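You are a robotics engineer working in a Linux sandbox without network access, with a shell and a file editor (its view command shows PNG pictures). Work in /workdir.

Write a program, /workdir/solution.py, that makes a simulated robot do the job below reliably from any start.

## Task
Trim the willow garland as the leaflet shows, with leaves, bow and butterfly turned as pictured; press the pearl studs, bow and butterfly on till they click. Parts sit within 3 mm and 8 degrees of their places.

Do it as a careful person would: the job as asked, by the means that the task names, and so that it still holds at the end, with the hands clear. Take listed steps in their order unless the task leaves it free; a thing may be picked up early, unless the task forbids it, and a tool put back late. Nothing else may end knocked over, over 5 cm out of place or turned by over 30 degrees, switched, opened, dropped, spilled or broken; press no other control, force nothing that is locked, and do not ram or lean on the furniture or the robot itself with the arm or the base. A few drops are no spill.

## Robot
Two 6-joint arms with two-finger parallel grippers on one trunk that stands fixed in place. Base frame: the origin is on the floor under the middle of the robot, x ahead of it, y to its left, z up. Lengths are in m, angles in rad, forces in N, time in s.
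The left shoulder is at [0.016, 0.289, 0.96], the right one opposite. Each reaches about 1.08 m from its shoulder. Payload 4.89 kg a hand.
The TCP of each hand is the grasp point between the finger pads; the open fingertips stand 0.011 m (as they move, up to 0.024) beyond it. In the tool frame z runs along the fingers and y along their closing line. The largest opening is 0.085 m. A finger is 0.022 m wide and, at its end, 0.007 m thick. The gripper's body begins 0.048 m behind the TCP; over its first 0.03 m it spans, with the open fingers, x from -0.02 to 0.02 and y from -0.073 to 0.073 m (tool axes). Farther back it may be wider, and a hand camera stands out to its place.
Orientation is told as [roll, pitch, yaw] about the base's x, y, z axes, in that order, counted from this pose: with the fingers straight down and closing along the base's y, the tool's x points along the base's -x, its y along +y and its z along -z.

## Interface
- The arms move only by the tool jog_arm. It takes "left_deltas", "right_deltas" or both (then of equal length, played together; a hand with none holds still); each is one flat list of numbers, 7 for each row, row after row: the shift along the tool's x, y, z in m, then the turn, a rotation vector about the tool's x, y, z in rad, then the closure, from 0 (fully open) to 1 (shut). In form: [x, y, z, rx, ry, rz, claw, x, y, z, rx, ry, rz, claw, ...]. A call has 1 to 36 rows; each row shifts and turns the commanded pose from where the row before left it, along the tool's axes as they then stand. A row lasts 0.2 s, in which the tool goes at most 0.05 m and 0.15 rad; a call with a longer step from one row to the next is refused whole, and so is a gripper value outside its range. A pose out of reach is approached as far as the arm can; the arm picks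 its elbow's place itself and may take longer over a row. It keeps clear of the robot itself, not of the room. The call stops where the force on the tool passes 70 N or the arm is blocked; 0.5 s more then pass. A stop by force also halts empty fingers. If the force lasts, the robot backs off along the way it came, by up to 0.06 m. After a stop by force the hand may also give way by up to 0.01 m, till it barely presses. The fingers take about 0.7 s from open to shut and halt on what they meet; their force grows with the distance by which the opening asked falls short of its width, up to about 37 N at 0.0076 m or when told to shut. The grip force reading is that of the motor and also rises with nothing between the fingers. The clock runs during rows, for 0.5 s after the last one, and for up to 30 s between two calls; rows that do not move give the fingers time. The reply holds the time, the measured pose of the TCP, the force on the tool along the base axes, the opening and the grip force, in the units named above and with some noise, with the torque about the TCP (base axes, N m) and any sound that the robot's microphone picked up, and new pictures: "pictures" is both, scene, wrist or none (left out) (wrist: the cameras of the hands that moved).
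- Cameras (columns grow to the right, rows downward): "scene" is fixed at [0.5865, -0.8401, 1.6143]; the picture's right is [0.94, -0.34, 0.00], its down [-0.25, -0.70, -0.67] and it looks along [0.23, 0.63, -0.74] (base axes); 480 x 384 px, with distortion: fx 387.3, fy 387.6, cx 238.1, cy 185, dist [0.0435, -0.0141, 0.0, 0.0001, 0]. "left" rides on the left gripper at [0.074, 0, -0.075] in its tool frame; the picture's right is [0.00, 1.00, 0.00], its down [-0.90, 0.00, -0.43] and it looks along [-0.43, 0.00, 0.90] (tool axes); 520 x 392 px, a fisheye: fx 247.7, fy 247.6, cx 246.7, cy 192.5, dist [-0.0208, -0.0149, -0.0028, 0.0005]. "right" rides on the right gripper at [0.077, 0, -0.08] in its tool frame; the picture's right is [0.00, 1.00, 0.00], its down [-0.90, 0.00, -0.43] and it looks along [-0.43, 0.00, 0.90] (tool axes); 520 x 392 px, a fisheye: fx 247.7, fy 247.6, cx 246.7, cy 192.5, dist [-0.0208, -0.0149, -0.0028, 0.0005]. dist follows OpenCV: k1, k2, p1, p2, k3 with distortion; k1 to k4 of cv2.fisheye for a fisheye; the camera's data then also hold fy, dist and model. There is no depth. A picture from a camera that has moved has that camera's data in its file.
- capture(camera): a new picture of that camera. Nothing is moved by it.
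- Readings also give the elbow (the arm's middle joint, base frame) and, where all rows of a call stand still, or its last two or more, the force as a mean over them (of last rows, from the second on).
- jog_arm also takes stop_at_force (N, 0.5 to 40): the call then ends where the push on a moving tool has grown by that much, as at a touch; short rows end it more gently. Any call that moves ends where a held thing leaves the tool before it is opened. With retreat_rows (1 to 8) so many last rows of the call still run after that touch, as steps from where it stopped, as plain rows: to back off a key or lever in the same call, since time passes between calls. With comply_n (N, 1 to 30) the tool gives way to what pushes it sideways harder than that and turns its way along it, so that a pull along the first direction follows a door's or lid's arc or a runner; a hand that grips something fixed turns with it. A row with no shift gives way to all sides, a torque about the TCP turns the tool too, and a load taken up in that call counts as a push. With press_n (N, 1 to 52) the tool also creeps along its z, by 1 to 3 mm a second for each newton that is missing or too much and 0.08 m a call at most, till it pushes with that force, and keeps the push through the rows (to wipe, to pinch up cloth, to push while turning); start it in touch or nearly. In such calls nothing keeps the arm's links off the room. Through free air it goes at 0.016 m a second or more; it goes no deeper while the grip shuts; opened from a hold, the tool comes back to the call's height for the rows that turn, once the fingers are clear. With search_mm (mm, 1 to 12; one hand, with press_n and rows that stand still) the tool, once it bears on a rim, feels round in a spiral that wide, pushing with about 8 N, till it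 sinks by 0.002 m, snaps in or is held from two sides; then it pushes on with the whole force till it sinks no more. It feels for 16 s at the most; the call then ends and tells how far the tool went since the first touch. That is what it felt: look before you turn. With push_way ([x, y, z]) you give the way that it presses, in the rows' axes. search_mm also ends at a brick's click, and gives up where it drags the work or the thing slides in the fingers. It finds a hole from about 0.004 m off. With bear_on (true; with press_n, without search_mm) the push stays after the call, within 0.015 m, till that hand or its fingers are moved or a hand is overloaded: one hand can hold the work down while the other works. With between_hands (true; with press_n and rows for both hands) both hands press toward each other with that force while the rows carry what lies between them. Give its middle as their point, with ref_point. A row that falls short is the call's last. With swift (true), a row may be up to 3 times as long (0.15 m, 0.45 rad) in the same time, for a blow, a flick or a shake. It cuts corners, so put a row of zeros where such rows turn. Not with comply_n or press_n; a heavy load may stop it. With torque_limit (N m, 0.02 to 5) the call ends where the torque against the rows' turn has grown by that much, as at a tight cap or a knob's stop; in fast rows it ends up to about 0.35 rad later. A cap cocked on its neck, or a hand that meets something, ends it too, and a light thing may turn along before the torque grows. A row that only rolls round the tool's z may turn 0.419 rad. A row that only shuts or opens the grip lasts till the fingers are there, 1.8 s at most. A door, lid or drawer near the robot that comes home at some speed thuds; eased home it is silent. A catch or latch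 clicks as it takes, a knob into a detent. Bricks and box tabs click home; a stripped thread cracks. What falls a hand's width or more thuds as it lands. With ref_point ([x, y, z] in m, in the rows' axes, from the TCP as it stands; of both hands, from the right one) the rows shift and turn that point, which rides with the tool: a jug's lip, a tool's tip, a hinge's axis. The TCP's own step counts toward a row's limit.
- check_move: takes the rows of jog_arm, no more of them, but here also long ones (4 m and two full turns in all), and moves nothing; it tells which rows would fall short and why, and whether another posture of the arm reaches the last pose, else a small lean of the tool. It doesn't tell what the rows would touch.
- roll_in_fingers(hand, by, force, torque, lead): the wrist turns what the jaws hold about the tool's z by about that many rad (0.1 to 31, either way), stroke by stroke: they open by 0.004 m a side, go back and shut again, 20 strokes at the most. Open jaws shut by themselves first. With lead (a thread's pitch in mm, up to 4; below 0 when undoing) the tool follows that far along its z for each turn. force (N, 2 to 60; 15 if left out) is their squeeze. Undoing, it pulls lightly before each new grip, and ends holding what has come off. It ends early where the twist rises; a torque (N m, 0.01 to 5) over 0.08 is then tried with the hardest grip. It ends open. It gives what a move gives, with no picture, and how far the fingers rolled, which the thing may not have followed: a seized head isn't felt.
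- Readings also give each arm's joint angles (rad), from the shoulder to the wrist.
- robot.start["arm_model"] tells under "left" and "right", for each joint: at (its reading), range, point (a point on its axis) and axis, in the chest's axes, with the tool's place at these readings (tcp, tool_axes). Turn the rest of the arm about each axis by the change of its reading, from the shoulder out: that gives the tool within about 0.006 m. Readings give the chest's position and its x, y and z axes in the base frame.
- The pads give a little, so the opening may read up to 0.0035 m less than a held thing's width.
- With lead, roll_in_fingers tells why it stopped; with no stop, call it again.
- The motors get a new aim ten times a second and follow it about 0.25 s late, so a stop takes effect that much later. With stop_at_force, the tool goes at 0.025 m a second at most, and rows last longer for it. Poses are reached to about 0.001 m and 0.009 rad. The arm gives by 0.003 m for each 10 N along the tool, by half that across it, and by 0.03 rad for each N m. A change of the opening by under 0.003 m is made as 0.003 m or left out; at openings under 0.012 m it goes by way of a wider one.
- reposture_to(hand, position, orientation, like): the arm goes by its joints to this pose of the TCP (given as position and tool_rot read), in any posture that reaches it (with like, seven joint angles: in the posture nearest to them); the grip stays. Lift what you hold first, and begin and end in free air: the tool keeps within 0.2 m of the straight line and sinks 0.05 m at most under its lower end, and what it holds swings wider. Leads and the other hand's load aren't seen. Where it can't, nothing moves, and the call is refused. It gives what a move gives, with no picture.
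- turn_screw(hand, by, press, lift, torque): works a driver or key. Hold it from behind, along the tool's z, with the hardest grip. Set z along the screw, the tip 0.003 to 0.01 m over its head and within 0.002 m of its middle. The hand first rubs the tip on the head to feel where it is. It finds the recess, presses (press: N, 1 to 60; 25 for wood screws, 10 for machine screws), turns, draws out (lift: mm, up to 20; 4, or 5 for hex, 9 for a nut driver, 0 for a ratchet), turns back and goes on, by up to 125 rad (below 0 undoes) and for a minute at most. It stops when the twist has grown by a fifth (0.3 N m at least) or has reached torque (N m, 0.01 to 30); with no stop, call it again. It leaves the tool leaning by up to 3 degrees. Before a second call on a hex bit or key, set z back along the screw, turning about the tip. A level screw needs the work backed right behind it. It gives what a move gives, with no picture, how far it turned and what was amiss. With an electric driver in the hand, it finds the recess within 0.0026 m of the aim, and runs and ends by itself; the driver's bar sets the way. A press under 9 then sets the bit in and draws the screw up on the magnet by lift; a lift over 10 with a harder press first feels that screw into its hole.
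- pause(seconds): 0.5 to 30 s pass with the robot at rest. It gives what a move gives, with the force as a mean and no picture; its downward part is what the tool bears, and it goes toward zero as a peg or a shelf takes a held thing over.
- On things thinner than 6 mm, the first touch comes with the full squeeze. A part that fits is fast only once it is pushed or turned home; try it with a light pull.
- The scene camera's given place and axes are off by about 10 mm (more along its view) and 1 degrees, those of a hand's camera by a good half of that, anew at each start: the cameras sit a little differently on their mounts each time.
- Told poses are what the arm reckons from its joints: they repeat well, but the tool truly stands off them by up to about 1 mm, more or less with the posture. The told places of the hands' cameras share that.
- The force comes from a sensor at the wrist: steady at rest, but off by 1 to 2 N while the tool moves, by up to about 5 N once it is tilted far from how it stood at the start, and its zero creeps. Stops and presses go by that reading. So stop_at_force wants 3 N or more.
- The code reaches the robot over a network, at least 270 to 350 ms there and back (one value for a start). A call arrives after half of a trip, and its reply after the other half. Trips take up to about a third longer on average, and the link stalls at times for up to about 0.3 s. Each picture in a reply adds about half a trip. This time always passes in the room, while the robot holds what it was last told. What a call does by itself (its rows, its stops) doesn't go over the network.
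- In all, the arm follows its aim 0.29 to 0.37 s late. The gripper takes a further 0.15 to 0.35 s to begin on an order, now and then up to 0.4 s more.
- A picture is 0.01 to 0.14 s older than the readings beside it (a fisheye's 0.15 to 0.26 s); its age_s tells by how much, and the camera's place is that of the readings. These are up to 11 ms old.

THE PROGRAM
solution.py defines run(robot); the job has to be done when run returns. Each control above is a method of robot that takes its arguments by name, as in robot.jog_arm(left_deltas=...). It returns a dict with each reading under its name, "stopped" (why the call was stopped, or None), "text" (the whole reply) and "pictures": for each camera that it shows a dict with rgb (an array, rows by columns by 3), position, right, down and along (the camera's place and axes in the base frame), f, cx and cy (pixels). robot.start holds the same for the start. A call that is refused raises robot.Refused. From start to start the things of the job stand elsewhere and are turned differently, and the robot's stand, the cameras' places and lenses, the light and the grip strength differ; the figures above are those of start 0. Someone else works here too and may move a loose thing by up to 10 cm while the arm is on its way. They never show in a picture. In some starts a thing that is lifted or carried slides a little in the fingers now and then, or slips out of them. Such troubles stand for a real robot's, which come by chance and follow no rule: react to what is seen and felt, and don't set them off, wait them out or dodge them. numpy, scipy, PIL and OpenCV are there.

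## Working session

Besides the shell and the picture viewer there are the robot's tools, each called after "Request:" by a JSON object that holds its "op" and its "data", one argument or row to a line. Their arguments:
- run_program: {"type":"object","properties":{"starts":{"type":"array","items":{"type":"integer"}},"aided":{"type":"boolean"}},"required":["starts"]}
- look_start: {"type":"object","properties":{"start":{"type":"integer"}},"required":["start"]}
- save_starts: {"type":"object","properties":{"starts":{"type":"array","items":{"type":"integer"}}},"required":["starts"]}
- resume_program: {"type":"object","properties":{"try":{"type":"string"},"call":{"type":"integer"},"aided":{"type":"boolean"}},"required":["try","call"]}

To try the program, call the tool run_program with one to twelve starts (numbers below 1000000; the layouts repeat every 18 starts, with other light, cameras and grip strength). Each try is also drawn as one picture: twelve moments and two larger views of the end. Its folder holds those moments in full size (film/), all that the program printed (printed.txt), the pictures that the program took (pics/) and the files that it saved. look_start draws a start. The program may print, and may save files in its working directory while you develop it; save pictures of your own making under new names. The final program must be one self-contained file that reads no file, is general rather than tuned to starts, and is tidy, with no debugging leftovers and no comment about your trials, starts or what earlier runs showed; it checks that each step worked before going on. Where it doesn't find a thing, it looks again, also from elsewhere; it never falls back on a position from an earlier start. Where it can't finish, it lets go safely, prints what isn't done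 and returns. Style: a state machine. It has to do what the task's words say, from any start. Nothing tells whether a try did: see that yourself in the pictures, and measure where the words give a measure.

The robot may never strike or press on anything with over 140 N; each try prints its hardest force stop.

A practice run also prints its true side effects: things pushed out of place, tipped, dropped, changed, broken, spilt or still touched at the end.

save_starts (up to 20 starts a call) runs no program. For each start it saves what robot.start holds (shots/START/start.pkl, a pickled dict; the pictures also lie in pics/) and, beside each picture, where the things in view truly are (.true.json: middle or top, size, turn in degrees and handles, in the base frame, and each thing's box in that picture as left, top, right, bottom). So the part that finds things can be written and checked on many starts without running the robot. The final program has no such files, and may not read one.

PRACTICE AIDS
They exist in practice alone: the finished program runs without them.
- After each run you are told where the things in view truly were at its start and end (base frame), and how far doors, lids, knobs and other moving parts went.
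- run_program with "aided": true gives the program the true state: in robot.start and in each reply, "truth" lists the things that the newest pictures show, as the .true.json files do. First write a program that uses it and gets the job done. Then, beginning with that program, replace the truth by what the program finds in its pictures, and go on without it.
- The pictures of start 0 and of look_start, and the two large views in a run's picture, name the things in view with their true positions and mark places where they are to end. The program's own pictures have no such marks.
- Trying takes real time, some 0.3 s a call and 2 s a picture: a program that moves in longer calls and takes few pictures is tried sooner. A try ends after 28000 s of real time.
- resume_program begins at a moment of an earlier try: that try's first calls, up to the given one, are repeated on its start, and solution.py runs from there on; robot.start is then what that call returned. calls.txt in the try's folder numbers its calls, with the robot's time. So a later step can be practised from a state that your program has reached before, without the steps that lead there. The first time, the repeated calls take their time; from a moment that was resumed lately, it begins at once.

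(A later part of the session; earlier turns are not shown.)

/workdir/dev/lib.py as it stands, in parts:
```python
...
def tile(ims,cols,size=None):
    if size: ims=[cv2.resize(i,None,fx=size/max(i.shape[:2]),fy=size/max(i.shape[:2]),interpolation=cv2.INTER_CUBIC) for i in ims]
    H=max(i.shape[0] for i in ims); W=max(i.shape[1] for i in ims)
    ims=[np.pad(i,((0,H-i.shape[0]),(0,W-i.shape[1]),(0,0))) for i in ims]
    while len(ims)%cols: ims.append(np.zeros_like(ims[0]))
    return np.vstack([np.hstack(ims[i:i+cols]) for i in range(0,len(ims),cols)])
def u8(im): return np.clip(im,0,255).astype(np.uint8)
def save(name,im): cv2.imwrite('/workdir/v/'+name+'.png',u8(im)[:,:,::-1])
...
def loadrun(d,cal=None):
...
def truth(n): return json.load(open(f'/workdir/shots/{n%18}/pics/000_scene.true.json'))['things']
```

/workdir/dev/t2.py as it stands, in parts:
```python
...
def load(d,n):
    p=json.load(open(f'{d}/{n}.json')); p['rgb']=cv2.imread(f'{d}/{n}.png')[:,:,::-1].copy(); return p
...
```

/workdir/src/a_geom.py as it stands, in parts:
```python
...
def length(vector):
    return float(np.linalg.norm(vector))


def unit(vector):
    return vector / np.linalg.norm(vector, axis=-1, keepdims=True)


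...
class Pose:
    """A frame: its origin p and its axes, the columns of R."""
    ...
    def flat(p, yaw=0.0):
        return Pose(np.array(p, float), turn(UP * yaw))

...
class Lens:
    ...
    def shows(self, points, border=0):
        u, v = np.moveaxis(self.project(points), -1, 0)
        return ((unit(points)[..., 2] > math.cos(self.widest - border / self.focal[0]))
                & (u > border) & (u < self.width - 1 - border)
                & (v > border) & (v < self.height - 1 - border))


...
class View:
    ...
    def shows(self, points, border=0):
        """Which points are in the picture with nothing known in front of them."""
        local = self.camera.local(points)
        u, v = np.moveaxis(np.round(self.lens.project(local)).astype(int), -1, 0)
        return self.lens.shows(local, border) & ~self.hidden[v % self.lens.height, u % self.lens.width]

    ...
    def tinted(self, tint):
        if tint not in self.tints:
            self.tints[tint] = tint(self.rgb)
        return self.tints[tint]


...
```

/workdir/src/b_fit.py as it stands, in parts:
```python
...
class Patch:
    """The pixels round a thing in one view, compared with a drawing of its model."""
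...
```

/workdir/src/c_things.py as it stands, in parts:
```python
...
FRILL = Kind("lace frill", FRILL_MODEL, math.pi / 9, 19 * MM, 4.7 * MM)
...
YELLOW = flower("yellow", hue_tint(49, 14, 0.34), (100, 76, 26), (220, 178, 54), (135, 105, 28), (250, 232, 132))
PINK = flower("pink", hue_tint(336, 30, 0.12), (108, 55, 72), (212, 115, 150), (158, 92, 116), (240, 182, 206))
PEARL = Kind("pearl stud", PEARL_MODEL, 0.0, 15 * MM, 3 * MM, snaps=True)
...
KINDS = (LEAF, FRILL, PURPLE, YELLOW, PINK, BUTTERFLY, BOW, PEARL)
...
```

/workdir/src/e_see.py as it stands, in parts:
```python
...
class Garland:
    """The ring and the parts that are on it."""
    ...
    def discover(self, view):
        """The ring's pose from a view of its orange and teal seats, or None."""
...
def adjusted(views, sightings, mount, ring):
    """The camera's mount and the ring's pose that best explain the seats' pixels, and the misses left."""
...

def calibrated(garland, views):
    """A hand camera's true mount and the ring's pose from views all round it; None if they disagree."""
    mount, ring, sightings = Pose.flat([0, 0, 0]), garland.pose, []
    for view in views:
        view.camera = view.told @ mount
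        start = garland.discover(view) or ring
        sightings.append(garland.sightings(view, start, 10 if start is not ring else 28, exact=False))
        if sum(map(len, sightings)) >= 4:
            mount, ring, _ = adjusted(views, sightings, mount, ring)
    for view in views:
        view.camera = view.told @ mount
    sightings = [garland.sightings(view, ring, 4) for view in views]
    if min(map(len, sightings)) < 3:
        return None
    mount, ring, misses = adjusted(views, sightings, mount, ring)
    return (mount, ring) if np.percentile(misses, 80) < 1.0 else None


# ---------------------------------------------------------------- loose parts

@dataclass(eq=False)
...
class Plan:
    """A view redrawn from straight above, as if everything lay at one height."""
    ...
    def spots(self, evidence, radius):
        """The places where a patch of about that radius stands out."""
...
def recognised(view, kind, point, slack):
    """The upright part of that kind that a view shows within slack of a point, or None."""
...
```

View /workdir/start0/pics/000_scene.png

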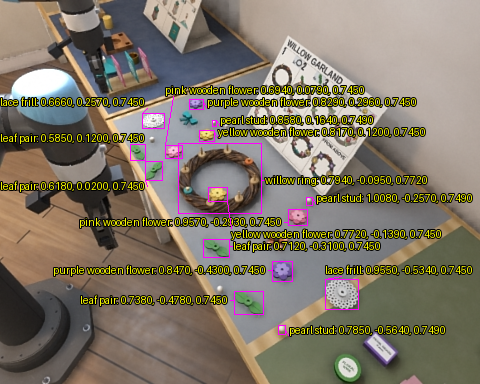

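```bash
cd /workdir; cat dev/t12.py dev/t13.py; cat dev/e6.py; ls v | head -80
```

```text
exec(open('/workdir/dev/lib.py').read())
V=loadrun(sys.argv[1])
ims=[]
for i in map(int,sys.argv[2:]):
    v=V[i]; ims.append(u8(v.rgb*(1-0.5*v.hidden[...,None])))
save('a',tile(ims,3))
v=V[2]; ims=[u8(v.rgb),u8(255*np.dstack([v.tinted(ORANGE),v.tinted(TEAL),v.tinted(YELLOW.model.tint)]))]
save('b',tile(ims,2))
exec(open('/workdir/dev/lib.py').read())
ims=[]
for n in (3,8,12):
    V=loadrun(f'runs/007_start{n}'); g=Garland(); T=[t for t in truth(n) if 'ring' in t['name']][0]
    for i in (2,7):
        v=V[i]
        ring=Pose.flat([*T['centre'][:2],0.774],math.radians(T['yaw']+90))
        O,T_=[blob_middles(v.tinted(t)*~v.hidden) for t in (ORANGE,TEAL)]; print(len(O),len(T_),{k:tuple(p.round()) for k,p in g.sightings(v,ring,20,False).items() if k in (0,4)},O.round().tolist()[:5],T_.round().tolist()[:5])
        ims+=[u8(v.rgb*(1-0.5*v.hidden[...,None])),u8(255*np.dstack([v.tinted(ORANGE),v.tinted(TEAL),v.tinted(YELLOW.model.tint)]))]
save('b',tile(ims,4,400))
def run(robot):
    ring=[t for t in robot.start['truth']['things'] if 'ring' in t['name']] if isinstance(robot.start['truth'],dict) else [t for t in robot.start['truth'] if 'ring' in t['name']]
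    c=np.array([*ring[0]['centre'][:2],0.775]) if ring else np.array([0.8,-0.05,0.775])
    arms=[Arm(robot,'right'),Arm(robot,'left')]; log=[]
    def shot(a,tag,P):
        v=a.look(*a.route(P,0.858)); e=length(v.tool.p-P.p)
        if e>0.003 or a.reply['stopped']: print(tag,'miss',e,a.reply['stopped'])
        log.append(dict(tag=tag,hand=a.name,pic=a.reply['pictures'][a.name],hidden=np.packbits(v.hidden),tool=(a.tool.p,a.tool.R),t=a.reply['time']))
    park=lambda a: Pose(np.array([0.55,a.side*0.42,1.0]),attitude(0))
    arms[1].move(*arms[1].route(park(arms[1]),0.858))
    for a in arms:
        s=a.side
        def cam(x,y,tilt):
            R=attitude(0,tilt); return a.within_reach(Pose(np.array([x,s*y,1.03])-R@a.bracket.p,R))
        for x,y,tilt in ((0.62,0.5,-0.1),(0.62,0.28,-0.1),(0.64,0.05,-0.1)): shot(a,'survey',cam(x,y,tilt))
        base=a.posture(Pose(c,attitude(0)))[0]
        for yaw,tilt,dist,off in ((0,0.45,0.23,0),(1.3,0.35,0.23,0),(1.3,0,0.21,-0.1),(2.3,-0.2,0.21,-0.1),(0,-0.25,0.21,0.05),(-2.3,-0.2,0.21,-0.1),(-1.3,0,0.21,-0.1),(-1.3,0.35,0.23,0)):
            shot(a,'ring',a.aimed_at(c,base+yaw,tilt,dist,off))
        for x,y,tilt in ((0.78,0.05,0.2),(0.8,0.28,0.15),(0.8,0.5,0.15)): shot(a,'survey',cam(x,y,tilt))
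        a.move(*a.route(park(a),0.858))
    pickle.dump(log,open('log.pkl','wb')); print('t',a.reply['time'])
a.png
b.png
m0.png
m1.png
m2.png
```

```bash
cd /workdir; cat > dev/t14.py <<'E'
exec(open('/workdir/dev/lib.py').read())
ims=[]
for n in (4,5,15):
    V=loadrun(f'runs/007_start{n}'); garland=Garland(); garland.pose=next(d for d in (garland.discover(v) for v in V) if d)
    views=[v for v in V if v.tag=='ring' and v.hand=='left']
    mount, ring, sightings = Pose.flat([0, 0, 0]), garland.pose, []
    for view in views:
        view.camera = view.told @ mount
        start = garland.discover(view) or ring
        sightings.append(garland.sightings(view, start, 10 if start is not ring else 28, exact=False))
        if sum(map(len, sightings)) >= 4:
            mount, ring, e = adjusted(views, sightings, mount, ring)
            print(len(sightings[-1]),start is not ring,np.round(np.median(e),2),end=' | ')
    for view in views:
        view.camera = view.told @ mount
    sightings = [garland.sightings(view, ring, 4) for view in views]
    mount, ring, misses = adjusted(views, sightings, mount, ring)
    print(n,[len(s) for s in sightings],np.percentile(misses,[50,80,100]))
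    ims+=[u8(views[i].rgb) for i in (0,4)]
save('a',tile(ims,2))
E
python dev/t14.py
```

```text
4 True 0.88 | 1 True 0.06 | 1 True 0.06 | 1 True 0.09 | 3 True 5.49 | 0 True 4.82 | 0 True 4.82 | 1 True 5.67 | 4 [3, 0, 0, 0, 1, 0, 0, 0] [0.044 0.06  0.074]
4 True 0.26 | 3 True 0.3 | 6 True 0.33 | 7 True 0.41 | 2 True 0.41 | 8 True 0.41 | 6 True 0.41 | 5 True 0.39 | 5 [4, 4, 6, 7, 2, 8, 6, 5] [0.231 0.298 0.468]
3 True 0.42 | 6 True 0.52 | 5 True 0.64 | 2 True 0.66 | 7 True 0.49 | 6 True 0.51 | 5 True 0.48 | 15 [3, 3, 6, 5, 2, 7, 6, 5] [0.139 0.271 0.511]
```

View /workdir/v/a.png

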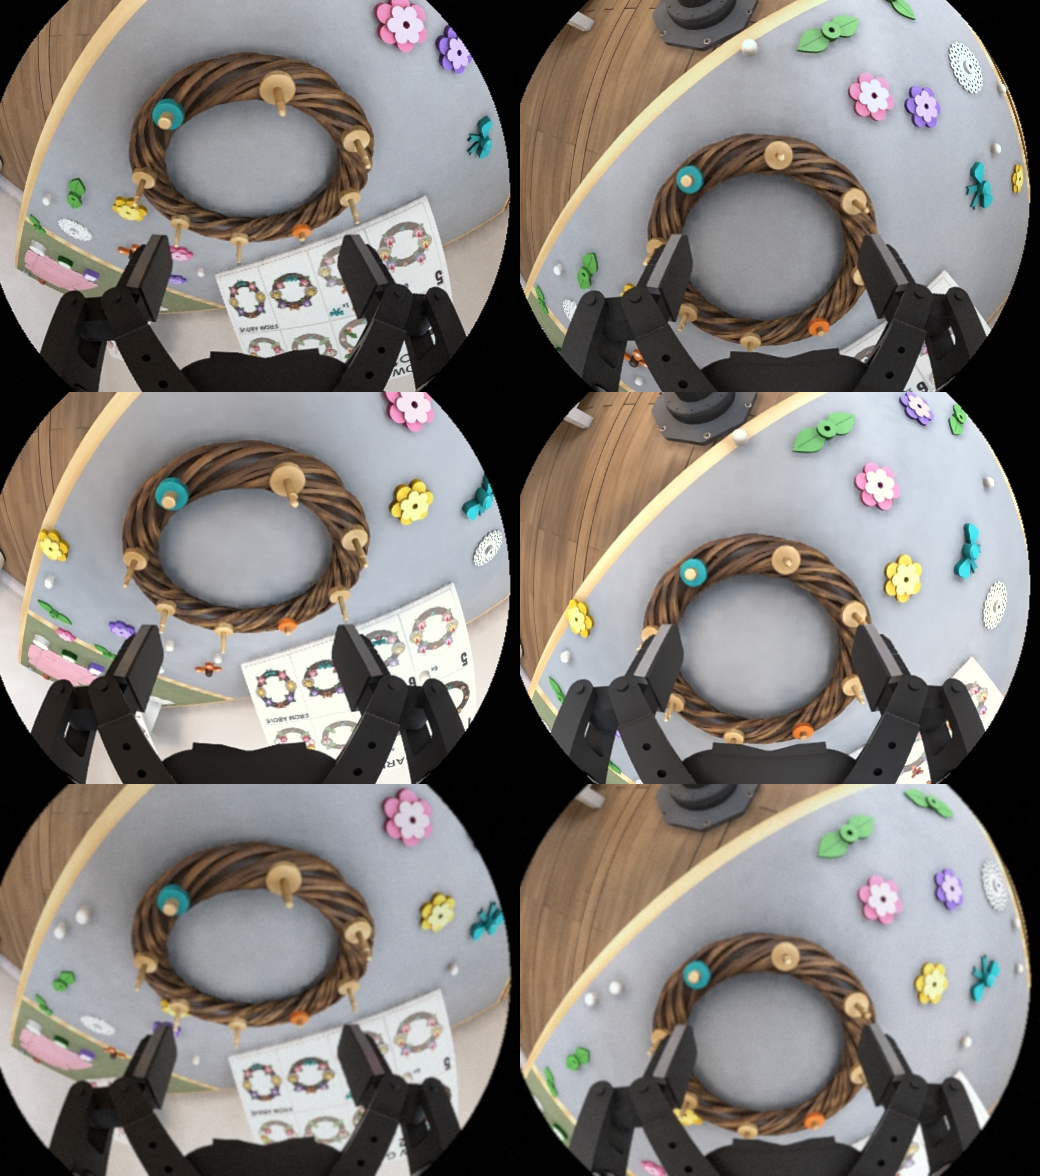

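```bash
cd /workdir; python - <<'E'
import re
s=open('src/e_see.py').read()
a=s.index('def calibrated(garland, views):'); b=s.index('# ---------------------------------------------------------------- loose parts')
s=s[:a]+'''def calibrated(garland, views):
    """A hand camera's true mount and the ring's pose from views all round it; None if they disagree."""
    mount, ring, sightings = Pose.flat([0, 0, 0]), garland.pose, []
    for view in views:
        view.camera = view.told
        start = garland.discover(view)
        sightings.append(garland.sightings(view, start, 5, exact=False) if start else {})
    for reach in (20, 8, 4, None):
        if sum(map(len, sightings)) < 5:
            return None
        mount, ring, misses = adjusted(views, sightings, mount, ring)
        for view in views:
            view.camera = view.told @ mount
        if reach:
            sightings = [garland.sightings(view, ring, reach, exact=reach < 5) for view in views]
    enough = sum(len(found) >= 3 for found in sightings) >= 4
    return (mount, ring) if enough and np.percentile(misses, 80) < 1.0 else None


'''+s[b:]
open('src/e_see.py','w').write(s)
E
(python dev/t11.py 1 2 3 4 5 6 > /tmp/a.txt &  python dev/t11.py 7 8 9 12 13 15 > /tmp/b.txt; wait); cat /tmp/a.txt /tmp/b.txt
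```

```text
..x.xxxxxxx.....x..xxxxxx... 0.007954991938967971
1 first [ 3.652 -1.018 -0.256] 1.3s
   right mount [ 0.2 -4.  -0.1] [-4.3  3.3 -6.8] ring [0.72 0.29 0.15] yaw -0.28 n 43 miss [0.22 0.32 0.41] 1.5s [-0.1   0.2   0.16]
   left mount [6.4 3.4 1.1] [3.5 1.2 0.2] ring [ 0.86  0.53 -0.1 ] yaw -0.38 n 43 miss [0.17 0.25 0.47] 1.5s [ 0.03 -0.11  0.23]
....xxxxxxx.x......xx.xxxx.. 0.007808791946867422
2 first [ 6.398  1.49  -4.609] 2.2s
   right mount [ 5.1  1.8 -4.7] [-6.3  6.2  5.6] ring [0.02 0.21 0.57] yaw -0.14 n 45 miss [0.23 0.3  0.51] 1.6s [-0.17  0.35  0.  ]
   left mount [ 3.5 -0.9 -0.2] [-1.9  4.5 -3.5] ring [-0.22  0.24  0.35] yaw -0.11 n 39 miss [0.13 0.2  0.26] 1.5s [-0.04 -0.11  0.14]
..x.xxxxxxx........xx.xx.... 0.0071215243644542955
3 first [-0.166  4.16  -7.651] 1.6s
   right mount [-2.9 -1.9 -5.7] [-9.  -8.1 -0.8] ring [-0.84 -1.09 -0.43] yaw 0.21 n 45 miss [0.2  0.36 0.97] 1.7s [-0.29  0.08 -0.14]
   left mount [-1.4  1.3 -0.4] [-1.4  2.   0.6] ring [-0.63 -0.7   0.22] yaw -0.13 n 40 miss [0.26 0.36 0.65] 1.6s [-0.07  0.14  0.07]
..x.xxxxxxx.......xxx.xxx... 0.011806778322572941
4 first [11.341  2.21  -1.98 ] 1.6s
   right mount [ -1.8 -10.9  -4.4] [-1.9 -0.8  6.5] ring [ 0.12 -0.01 -0.63] yaw -0.11 n 43 miss [0.22 0.32 0.48] 1.5s [-0.19  0.06  0.01]
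   left mount [-5.8  2.2 -1. ] [-1.1  8.8 -3.8] ring [0.68 1.21 0.04] yaw -0.00 n 42 miss [0.17 0.28 0.45] 1.5s [-0.07  0.11  0.08]
..x.xxxxxxx........xx.xxx... 0.005186648149627253
5 first [-4.813 -1.933 -4.023] 1.6s
   right mount [ 3.4  2.7 -1.1] [-8.5 -6.8 -2.2] ring [-0.3  -0.22  0.47] yaw 0.61 n 49 miss [0.17 0.28 0.43] 1.7s [0.08 0.02 0.  ]
   left mount [-0.4  3.8  1.3] [3.5 3.  1.7] ring [-0.56 -0.33 -0.36] yaw 0.22 n 41 miss [0.22 0.3  0.43] 1.4s [ 0.45  0.21 -0.14]
....xxxxxxx.....x..xxxxxx... 0.010520632742834364
6 first [4.148 1.455 0.881] 1.6s
   right mount [ 2.1 -0.9 -2. ] [-0.5  4.4 -4.1] ring [ 1.2  -0.12  0.97] yaw 0.37 n 48 miss [0.19 0.3  0.49] 1.7s [ 0.08  0.06 -0.01]
   left mount [  1.5  -0.4 -14.2] [ -1.8 -10.2  -0.6] ring [1.47 0.22 0.48] yaw 0.46 n 48 miss [0.18 0.25 0.43] 1.5s [ 0.05 -0.07  0.19]
..x.xxxxxxx.....x..xxxxxx... 0.0076036027322212
7 first [ 7.078 -2.582 -1.498] 1.4s
   right mount [ 1.3 -4.3 -2.2] [ 3.5  6.7 -0.5] ring [ 1.22  0.57 -0.02] yaw -0.08 n 44 miss [0.18 0.27 0.43] 1.6s [ 0.01 -0.27  0.07]
   left mount [0.3 2.9 5.4] [ 4.6  2.3 -6.5] ring [1.17 0.24 0.19] yaw -0.08 n 40 miss [0.22 0.42 0.67] 1.5s [-0.21  0.36 -0.23]
..x.xxxxxxx.....x..xxxxxx... 0.006255173743152456
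8 first [1.431 3.361 2.687] 1.3s
   right mount [-3.8 -1.   2.5] [-1.4  4.4  4.2] ring [2.   0.82 0.43] yaw -0.38 n 46 miss [0.19 0.32 0.59] 1.6s [-0.21 -0.14  0.07]
   left mount [-1.  -3.6 -6.3] [-5.4  3.7  0.9] ring [1.07 0.71 0.66] yaw -0.15 n 41 miss [0.15 0.27 0.69] 1.5s [-0.14  0.16  0.04]
..x.xxxxxxx.....x..xx.xxx... 0.007318943786373182
9 first [-0.934  3.467  3.127] 1.4s
   right mount [-4.3 -0.5  4.6] [1.3 2.7 1.2] ring [-0.18 -0.06 -0.32] yaw -0.56 n 46 miss [0.18 0.3  0.48] 1.7s [0.25 0.03 0.01]
   left mount [ 0.5  2.1 10. ] [11.1 -0.9 -8.3] ring [-0.17  0.22  0.18] yaw -0.45 n 40 miss [0.23 0.36 0.46] 1.5s [-0.33  0.06  0.12]
..x.xxxxxxx.....xxxxx.xx.... 0.00577671568922357
12 first [-0.604 -3.809 -4.355] 1.7s
   right mount [-1.5 -2.8 -2.4] [-9.  13.7  5.2] ring [-1.36 -0.99 -0.34] yaw -0.14 n 43 miss [0.21 0.34 0.51] 1.7s [-0.09  0.39 -0.19]
   left mount [ -3.    7.  -13.4] [4.9 9.1 5.2] ring [-1.13 -1.19  0.03] yaw -0.12 n 45 miss [0.19 0.25 0.51] 1.5s [-0.19 -0.26  0.3 ]
..x.xxxxxxx.....x.xxxxxx.... 0.010627022848583564
13 first [3.034 5.191 3.023] 1.2s
   right mount [-4.8 -1.8  2.2] [ 9.  -1.7 -0.1] ring [0.1  0.56 0.03] yaw -0.04 n 44 miss [0.19 0.28 0.45] 1.6s [-0.22  0.08 -0.02]
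   left mount [3.3 8.5 1.6] [-0.7  4.8 -7.7] ring [0.67 0.59 0.56] yaw -0.10 n 45 miss [0.19 0.36 0.54] 1.6s [ 0.12  0.3  -0.09]
....xxxxxxx.x......xx.xxx... 0.007685498096278948
15 first [ 3.651  2.174 -5.648] 1.2s
   right mount [ 3.1  3.8 -5.9] [1.2 4.  3.6] ring [-0.37  0.67  0.58] yaw -0.13 n 46 miss [0.23 0.38 0.68] 1.5s [-0.23  0.29 -0.2 ]
   left mount [-4.5 -1.8 -4.1] [-6.1 -9.1 -1.2] ring [-0.36 -0.98  0.91] yaw -0.09 n 38 miss [0.14 0.25 0.49] 1.5s [0.08 0.18 0.03]
```

```bash
cd /workdir; cat > dev/t15.py <<'E'
exec(open('/workdir/dev/lib.py').read())
cal={**pickle.load(open('dev/cal_1.pkl','rb')),**pickle.load(open('dev/cal_7.pkl','rb'))}
out={}
for n in map(int,sys.argv[1:]):
    V=loadrun(f'runs/007_start{n}',cal); T=truth(n); S=[]; t0=time.time(); nc=0
    for i,v in enumerate(V):
        if v.tag!='survey': continue
        table=cal[n,v.hand][2][2]-SEAT_HEIGHT
        plan=Plan(v,table+0.006)
        for kind in KINDS:
            for p in plan.spots(v.tinted(kind.model.tint),kind.model.radius):
                nc+=1
                pose=recognised(v,kind,np.r_[p[:2],table],0.6*kind.model.radius+0.006)
                if pose is not None: S.append((i,kind.name,pose.p,pose.yaw,recognised.likeness))
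    print(n,'time %.1f'%(time.time()-t0),'cands',nc,'sight',len(S))
    out[n]=S
    for kind in KINDS:
        C=[]
        for s in sorted([s for s in S if s[1]==kind.name],key=lambda s:-s[4]):
            for c in C:
                if length(c[0][2]-s[2])<0.006: c.append(s); break
            else: C.append([s])
        tt=[t for t in T if kind.name.split()[0] in t['name']]
        def tag(c):
            d=min([length(c[0][2][:2]-t['centre'][:2]) for t in tt]+[1])
            return '*' if d<0.006 else '(%.2f,%.2f)'%tuple(c[0][2][:2])
        print('   ',kind.name[:6],' '.join('%s%dx%.2f'%(tag(c),len(c),c[0][4]) for c in C))
pickle.dump(out,open('dev/sight_%s.pkl'%sys.argv[1],'wb'))
E
export OMP_NUM_THREADS=1; (python dev/t15.py 1 2 3 > /tmp/a.txt 2>&1 &  python dev/t15.py 7 8 9 > /tmp/b.txt 2>&1; wait); cat /tmp/a.txt /tmp/b.txt
```

```text
1 time 11.5 cands 1322 sight 114
    leaf p *4x0.98 *4x0.98 *4x0.98 *3x0.97 (0.88,-0.60)1x0.50
    lace f *1x0.84 *2x0.83
    purple *5x0.97 *4x0.93
    yellow *6x0.84 *6x0.66
    pink f *7x0.95 *3x0.63
    butter (1.04,-0.31)3x0.68
    bow (0.92,0.40)4x0.96 (0.89,0.91)1x0.51
    pearl  (0.88,0.26)5x0.94 *6x0.93 *5x0.92 (0.92,0.33)4x0.92 *4x0.90 (1.01,-0.17)3x0.89 (0.71,-0.04)1x0.82 (0.49,-0.46)1x0.73 (0.50,0.45)1x0.68 (0.72,0.58)1x0.67 (0.83,0.47)1x0.66 (0.83,-0.12)1x0.66 (0.57,-0.17)1x0.66 (0.89,0.07)1x0.65 (0.54,0.54)1x0.64 (0.89,-0.09)1x0.64 (0.71,-0.00)1x0.62 (1.00,-0.46)1x0.60 (0.88,0.07)1x0.59 (0.83,-0.70)1x0.59 (0.51,-0.09)1x0.59 (0.59,-0.39)1x0.58 (0.81,0.08)1x0.58 (0.50,-0.49)2x0.58 (0.63,0.55)1x0.57 (0.78,0.46)1x0.56 (0.80,0.09)2x0.56 (0.67,0.44)1x0.56 (0.82,-0.13)1x0.55 (0.71,-0.02)1x0.52 (0.58,-0.36)1x0.52 (0.75,-0.57)1x0.51 (0.56,-0.19)1x0.50
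2 time 11.9 cands 1442 sight 99
    leaf p *4x0.98 *4x0.97 *4x0.97 *2x0.95 (0.90,-0.64)1x0.52
    lace f *4x0.88 *2x0.85
    purple *7x0.97 *5x0.93
    yellow *5x0.94 *3x0.68 (0.71,0.69)1x0.55
    pink f *3x0.95 *3x0.58 (0.79,0.54)1x0.55
    butter (0.99,-0.24)4x0.68
    bow (0.77,0.26)8x0.96
    pearl  *6x0.96 (0.74,-0.08)1x0.87 *3x0.84 *2x0.80 (0.74,-0.09)1x0.79 (0.59,0.18)2x0.76 (0.86,-0.16)1x0.73 (0.62,0.04)1x0.70 (0.72,-0.34)3x0.69 (0.74,0.00)1x0.69 (0.59,0.02)1x0.68 (0.82,0.05)2x0.66 (0.92,-0.12)1x0.63 (0.85,-0.16)1x0.63 (0.58,0.06)1x0.63 (0.74,0.11)1x0.60 (0.70,0.53)1x0.59 (0.58,-0.17)1x0.59 (0.74,0.60)1x0.58 (0.75,-0.55)2x0.57 (0.72,-0.09)1x0.56 (0.64,0.53)1x0.55 (0.60,-0.40)1x0.55 (0.58,-0.20)1x0.54 (0.50,-0.47)1x0.52
3 time 11.5 cands 1368 sight 108
    leaf p *5x0.98 *4x0.97 *4x0.97 *3x0.97 (0.88,-0.60)1x0.51
    lace f *2x0.87
    purple *5x0.98 *8x0.97
    yellow *3x0.98 *5x0.97
    pink f *8x0.96 *3x0.61
    butter (0.89,-0.29)4x0.84
    bow (0.86,0.21)7x0.96
    pearl  *2x0.94 (0.96,0.32)4x0.91 *3x0.90 (0.63,0.09)3x0.89 *2x0.82 (0.49,-0.47)1x0.78 (0.65,-0.19)3x0.77 (0.71,-0.08)1x0.77 (0.64,0.55)1x0.72 (0.72,0.58)1x0.68 (0.56,-0.17)1x0.67 (0.82,0.47)1x0.66 (0.83,-0.15)2x0.66 (0.54,0.55)1x0.65 (0.84,-0.14)1x0.65 (0.49,0.45)1x0.64 (0.71,-0.06)1x0.64 (0.58,-0.20)1x0.62 (0.90,-0.09)1x0.61 (0.55,-0.15)1x0.61 (0.49,-0.49)2x0.60 (0.51,-0.09)1x0.59 (0.95,-0.59)1x0.59 (0.79,0.07)2x0.59 (0.59,-0.39)1x0.56 (0.83,-0.13)1x0.56 (0.51,-0.08)1x0.56 (0.67,0.44)1x0.54 (0.78,0.46)1x0.54 (0.61,0.43)1x0.53 (0.71,-0.04)1x0.53 (0.84,-0.49)1x0.53
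7 time 11.7 cands 1286 sight 100
    leaf p *4x0.98 *3x0.98 *4x0.97 *4x0.97 (0.87,-0.60)1x0.54 (0.89,-0.60)1x0.51
    lace f *3x0.84
    purple *5x0.97 *6x0.89
    yellow *5x0.96 *6x0.92 (0.67,0.73)1x0.59
    pink f *6x0.91 *3x0.61
    butter (0.72,-0.36)2x0.63
    bow (0.70,0.28)4x0.96
    pearl  *5x0.95 (0.57,0.19)3x0.93 *3x0.91 (0.70,-0.05)1x0.90 *5x0.88 (0.65,-0.13)2x0.86 (0.60,0.36)1x0.79 (0.57,-0.16)1x0.72 (0.82,-0.13)1x0.70 (0.72,0.58)1x0.67 (0.90,-0.09)1x0.67 (0.49,-0.46)1x0.66 (0.55,-0.14)1x0.65 (0.83,0.47)1x0.64 (0.54,0.55)1x0.63 (0.81,-0.13)1x0.62 (0.50,-0.49)1x0.61 (0.59,-0.39)1x0.60 (0.88,-0.08)1x0.60 (0.86,0.07)1x0.59 (0.70,-0.02)1x0.59 (0.78,0.08)1x0.57 (0.59,0.43)1x0.55 (0.67,0.44)1x0.55 (0.61,0.43)1x0.54 (0.70,-0.04)1x0.54 (0.71,-0.52)1x0.54 (0.78,0.46)1x0.54 (0.51,0.47)1x0.52
8 time 10.8 cands 1281 sight 106
    leaf p *4x0.97 *4x0.97 *4x0.97 *3x0.97 (0.89,-0.60)1x0.51
    lace f *4x0.89 *1x0.87
    purple *5x0.97 *4x0.96
    yellow *2x0.97 *4x0.78 (0.67,0.73)1x0.53
    pink f *5x0.96 *3x0.68
    butter (0.92,-0.37)5x0.83
    bow (0.78,0.44)4x0.93 (0.89,0.91)1x0.50
    pearl  (0.81,0.26)7x0.98 *5x0.95 (0.95,-0.16)4x0.93 *3x0.92 (0.60,0.07)3x0.87 *4x0.86 (0.71,-0.05)1x0.85 (0.83,0.47)1x0.71 (0.50,-0.47)1x0.71 (0.48,0.24)1x0.69 (0.59,-0.39)1x0.67 (0.72,0.58)1x0.67 (0.83,-0.13)1x0.66 (0.89,-0.09)1x0.64 (0.82,-0.13)1x0.64 (0.54,0.55)1x0.62 (0.48,0.40)1x0.61 (0.59,-0.20)1x0.61 (0.57,-0.17)1x0.59 (0.83,-0.70)1x0.59 (0.50,-0.49)1x0.58 (0.82,-0.13)1x0.58 (0.49,0.45)1x0.58 (1.00,-0.46)1x0.57 (0.71,-0.03)1x0.57 (0.50,-0.08)1x0.55 (0.58,0.42)1x0.54 (0.67,0.44)1x0.53 (0.61,0.43)1x0.53 (0.85,-0.49)1x0.52 (0.71,-0.52)1x0.51
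9 time 10.4 cands 1207 sight 106
    leaf p *4x0.97 *3x0.97 *4x0.97 *4x0.97
    lace f 
    purple *4x0.98 *5x0.97
    yellow *6x0.98 *5x0.76 (0.67,0.73)1x0.65
    pink f *3x0.95 *4x0.89
    butter (0.96,-0.46)3x0.81 (0.68,0.77)1x0.51
    bow (0.74,0.30)6x0.95
    pearl  *5x0.94 (0.95,-0.15)5x0.93 *3x0.91 (0.82,0.33)5x0.91 *5x0.90 (0.56,0.35)2x0.84 (0.70,-0.05)1x0.77 (0.50,-0.47)1x0.73 (0.82,-0.13)1x0.70 (0.72,0.58)1x0.67 (0.71,0.02)1x0.67 (0.54,0.55)1x0.64 (0.88,-0.09)1x0.64 (0.81,-0.14)1x0.63 (0.50,-0.49)1x0.63 (0.71,0.04)1x0.62 (0.91,0.72)1x0.61 (0.57,-0.17)1x0.61 (0.82,0.47)1x0.61 (0.58,-0.20)1x0.61 (0.81,-0.13)1x0.60 (0.56,-0.15)1x0.57 (0.60,0.61)1x0.57 (0.86,0.07)1x0.56 (0.69,-0.04)1x0.56 (0.78,0.08)1x0.55 (0.59,-0.40)1x0.55 (0.67,0.44)1x0.55 (0.59,0.42)1x0.54 (0.61,0.43)1x0.53 (0.52,-0.09)1x0.53 (0.71,-0.52)1x0.52 (0.78,0.46)1x0.52 (0.89,-0.08)1x0.50
```

```bash
cd /workdir; cat > dev/t16.py <<'E'
exec(open('/workdir/dev/lib.py').read())
cal={**pickle.load(open('dev/cal_1.pkl','rb')),**pickle.load(open('dev/cal_7.pkl','rb'))}
ims=[]
for n,name,kind in ((9,'frill',FRILL),(1,'pink',PINK),(1,'yellow',YELLOW),(2,'pearl',PEARL)):
    V=loadrun(f'runs/007_start{n}',cal); T=truth(n)
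    for t in [t for t in T if name in t['name']][:2]:
      k=0
      for v in V:
        if v.tag!='survey' or k>=3: continue
        table=cal[n,v.hand][2][2]-SEAT_HEIGHT; p=np.r_[t['centre'][:2],table]
        if not v.shows(p,15) or unit(v.camera.p-p)[2]<0.65: continue
        pose=recognised(v,kind,p,0.01); k+=1
        pa=Patch(v,kind.model,pose or Pose.flat(p),0); ti=v.tinted(kind.model.tint)[pa.window]
        ti=(ti-ti.min())/(ti.max()-ti.min()+1e-6)
        sp=Plan(v,table+0.006).spots(v.tinted(kind.model.tint),kind.model.radius)
        print(n,name,pose is not None,round(recognised.likeness,2),'spot',round(min([length(s[:2]-p[:2]) for s in sp]+[1]),3))
        ims+=[u8(pa.rgb),u8(255*np.dstack([ti]*3))]
save('a',tile(ims,12,110))
E
python dev/t16.py
```

```text
Traceback (most recent call last):
  File "/workdir/dev/t16.py", line 16, in <module>
    print(n,name,pose is not None,round(recognised.likeness,2),'spot',round(min([length(s[:2]-p[:2]) for s in sp]+[1]),3))
                                        ^^^^^^^^^^^^^^^^^^^
AttributeError: 'function' object has no attribute 'likeness'
```

View /workdir/v/a.png

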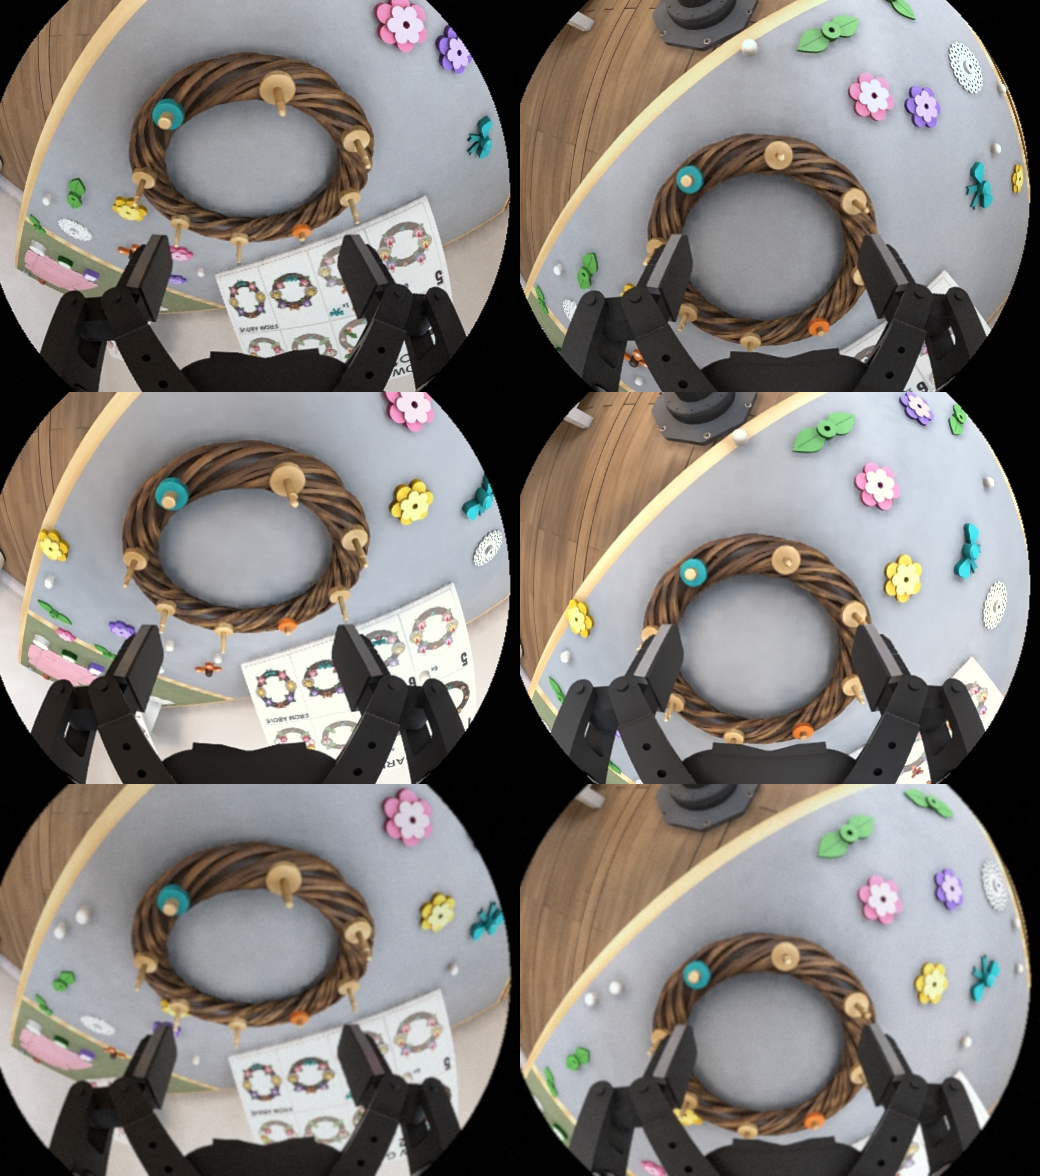

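```bash
cd /workdir; sed -i 's/pose=recognised(v,kind,p,0.01)/recognised.likeness=0; pose=recognised(v,kind,p,0.01)/' dev/t16.py; python dev/t16.py
```

```text
9 frill False 0 spot 0.001
9 frill False 0 spot 0.006
9 frill False 0 spot 0.016
9 frill False 0 spot 0.004
9 frill False 0 spot 0.072
9 frill False 0 spot 0.002
1 pink True 0.63 spot 0.013
1 pink True 0.52 spot 0.012
1 pink False 0.48 spot 0.015
1 pink True 0.54 spot 0.016
1 pink True 0.66 spot 0.009
1 pink True 0.95 spot 0.002
1 yellow True 0.54 spot 0.015
1 yellow True 0.84 spot 0.001
1 yellow True 0.59 spot 0.012
1 yellow True 0.56 spot 0.015
1 yellow True 0.54 spot 0.013
1 yellow True 0.62 spot 0.014
2 pearl True 0.63 spot 0.013
2 pearl True 0.85 spot 0.007
2 pearl True 0.91 spot 0.003
2 pearl True 0.62 spot 0.009
2 pearl True 0.84 spot 0.002
2 pearl True 0.82 spot 0.005
```

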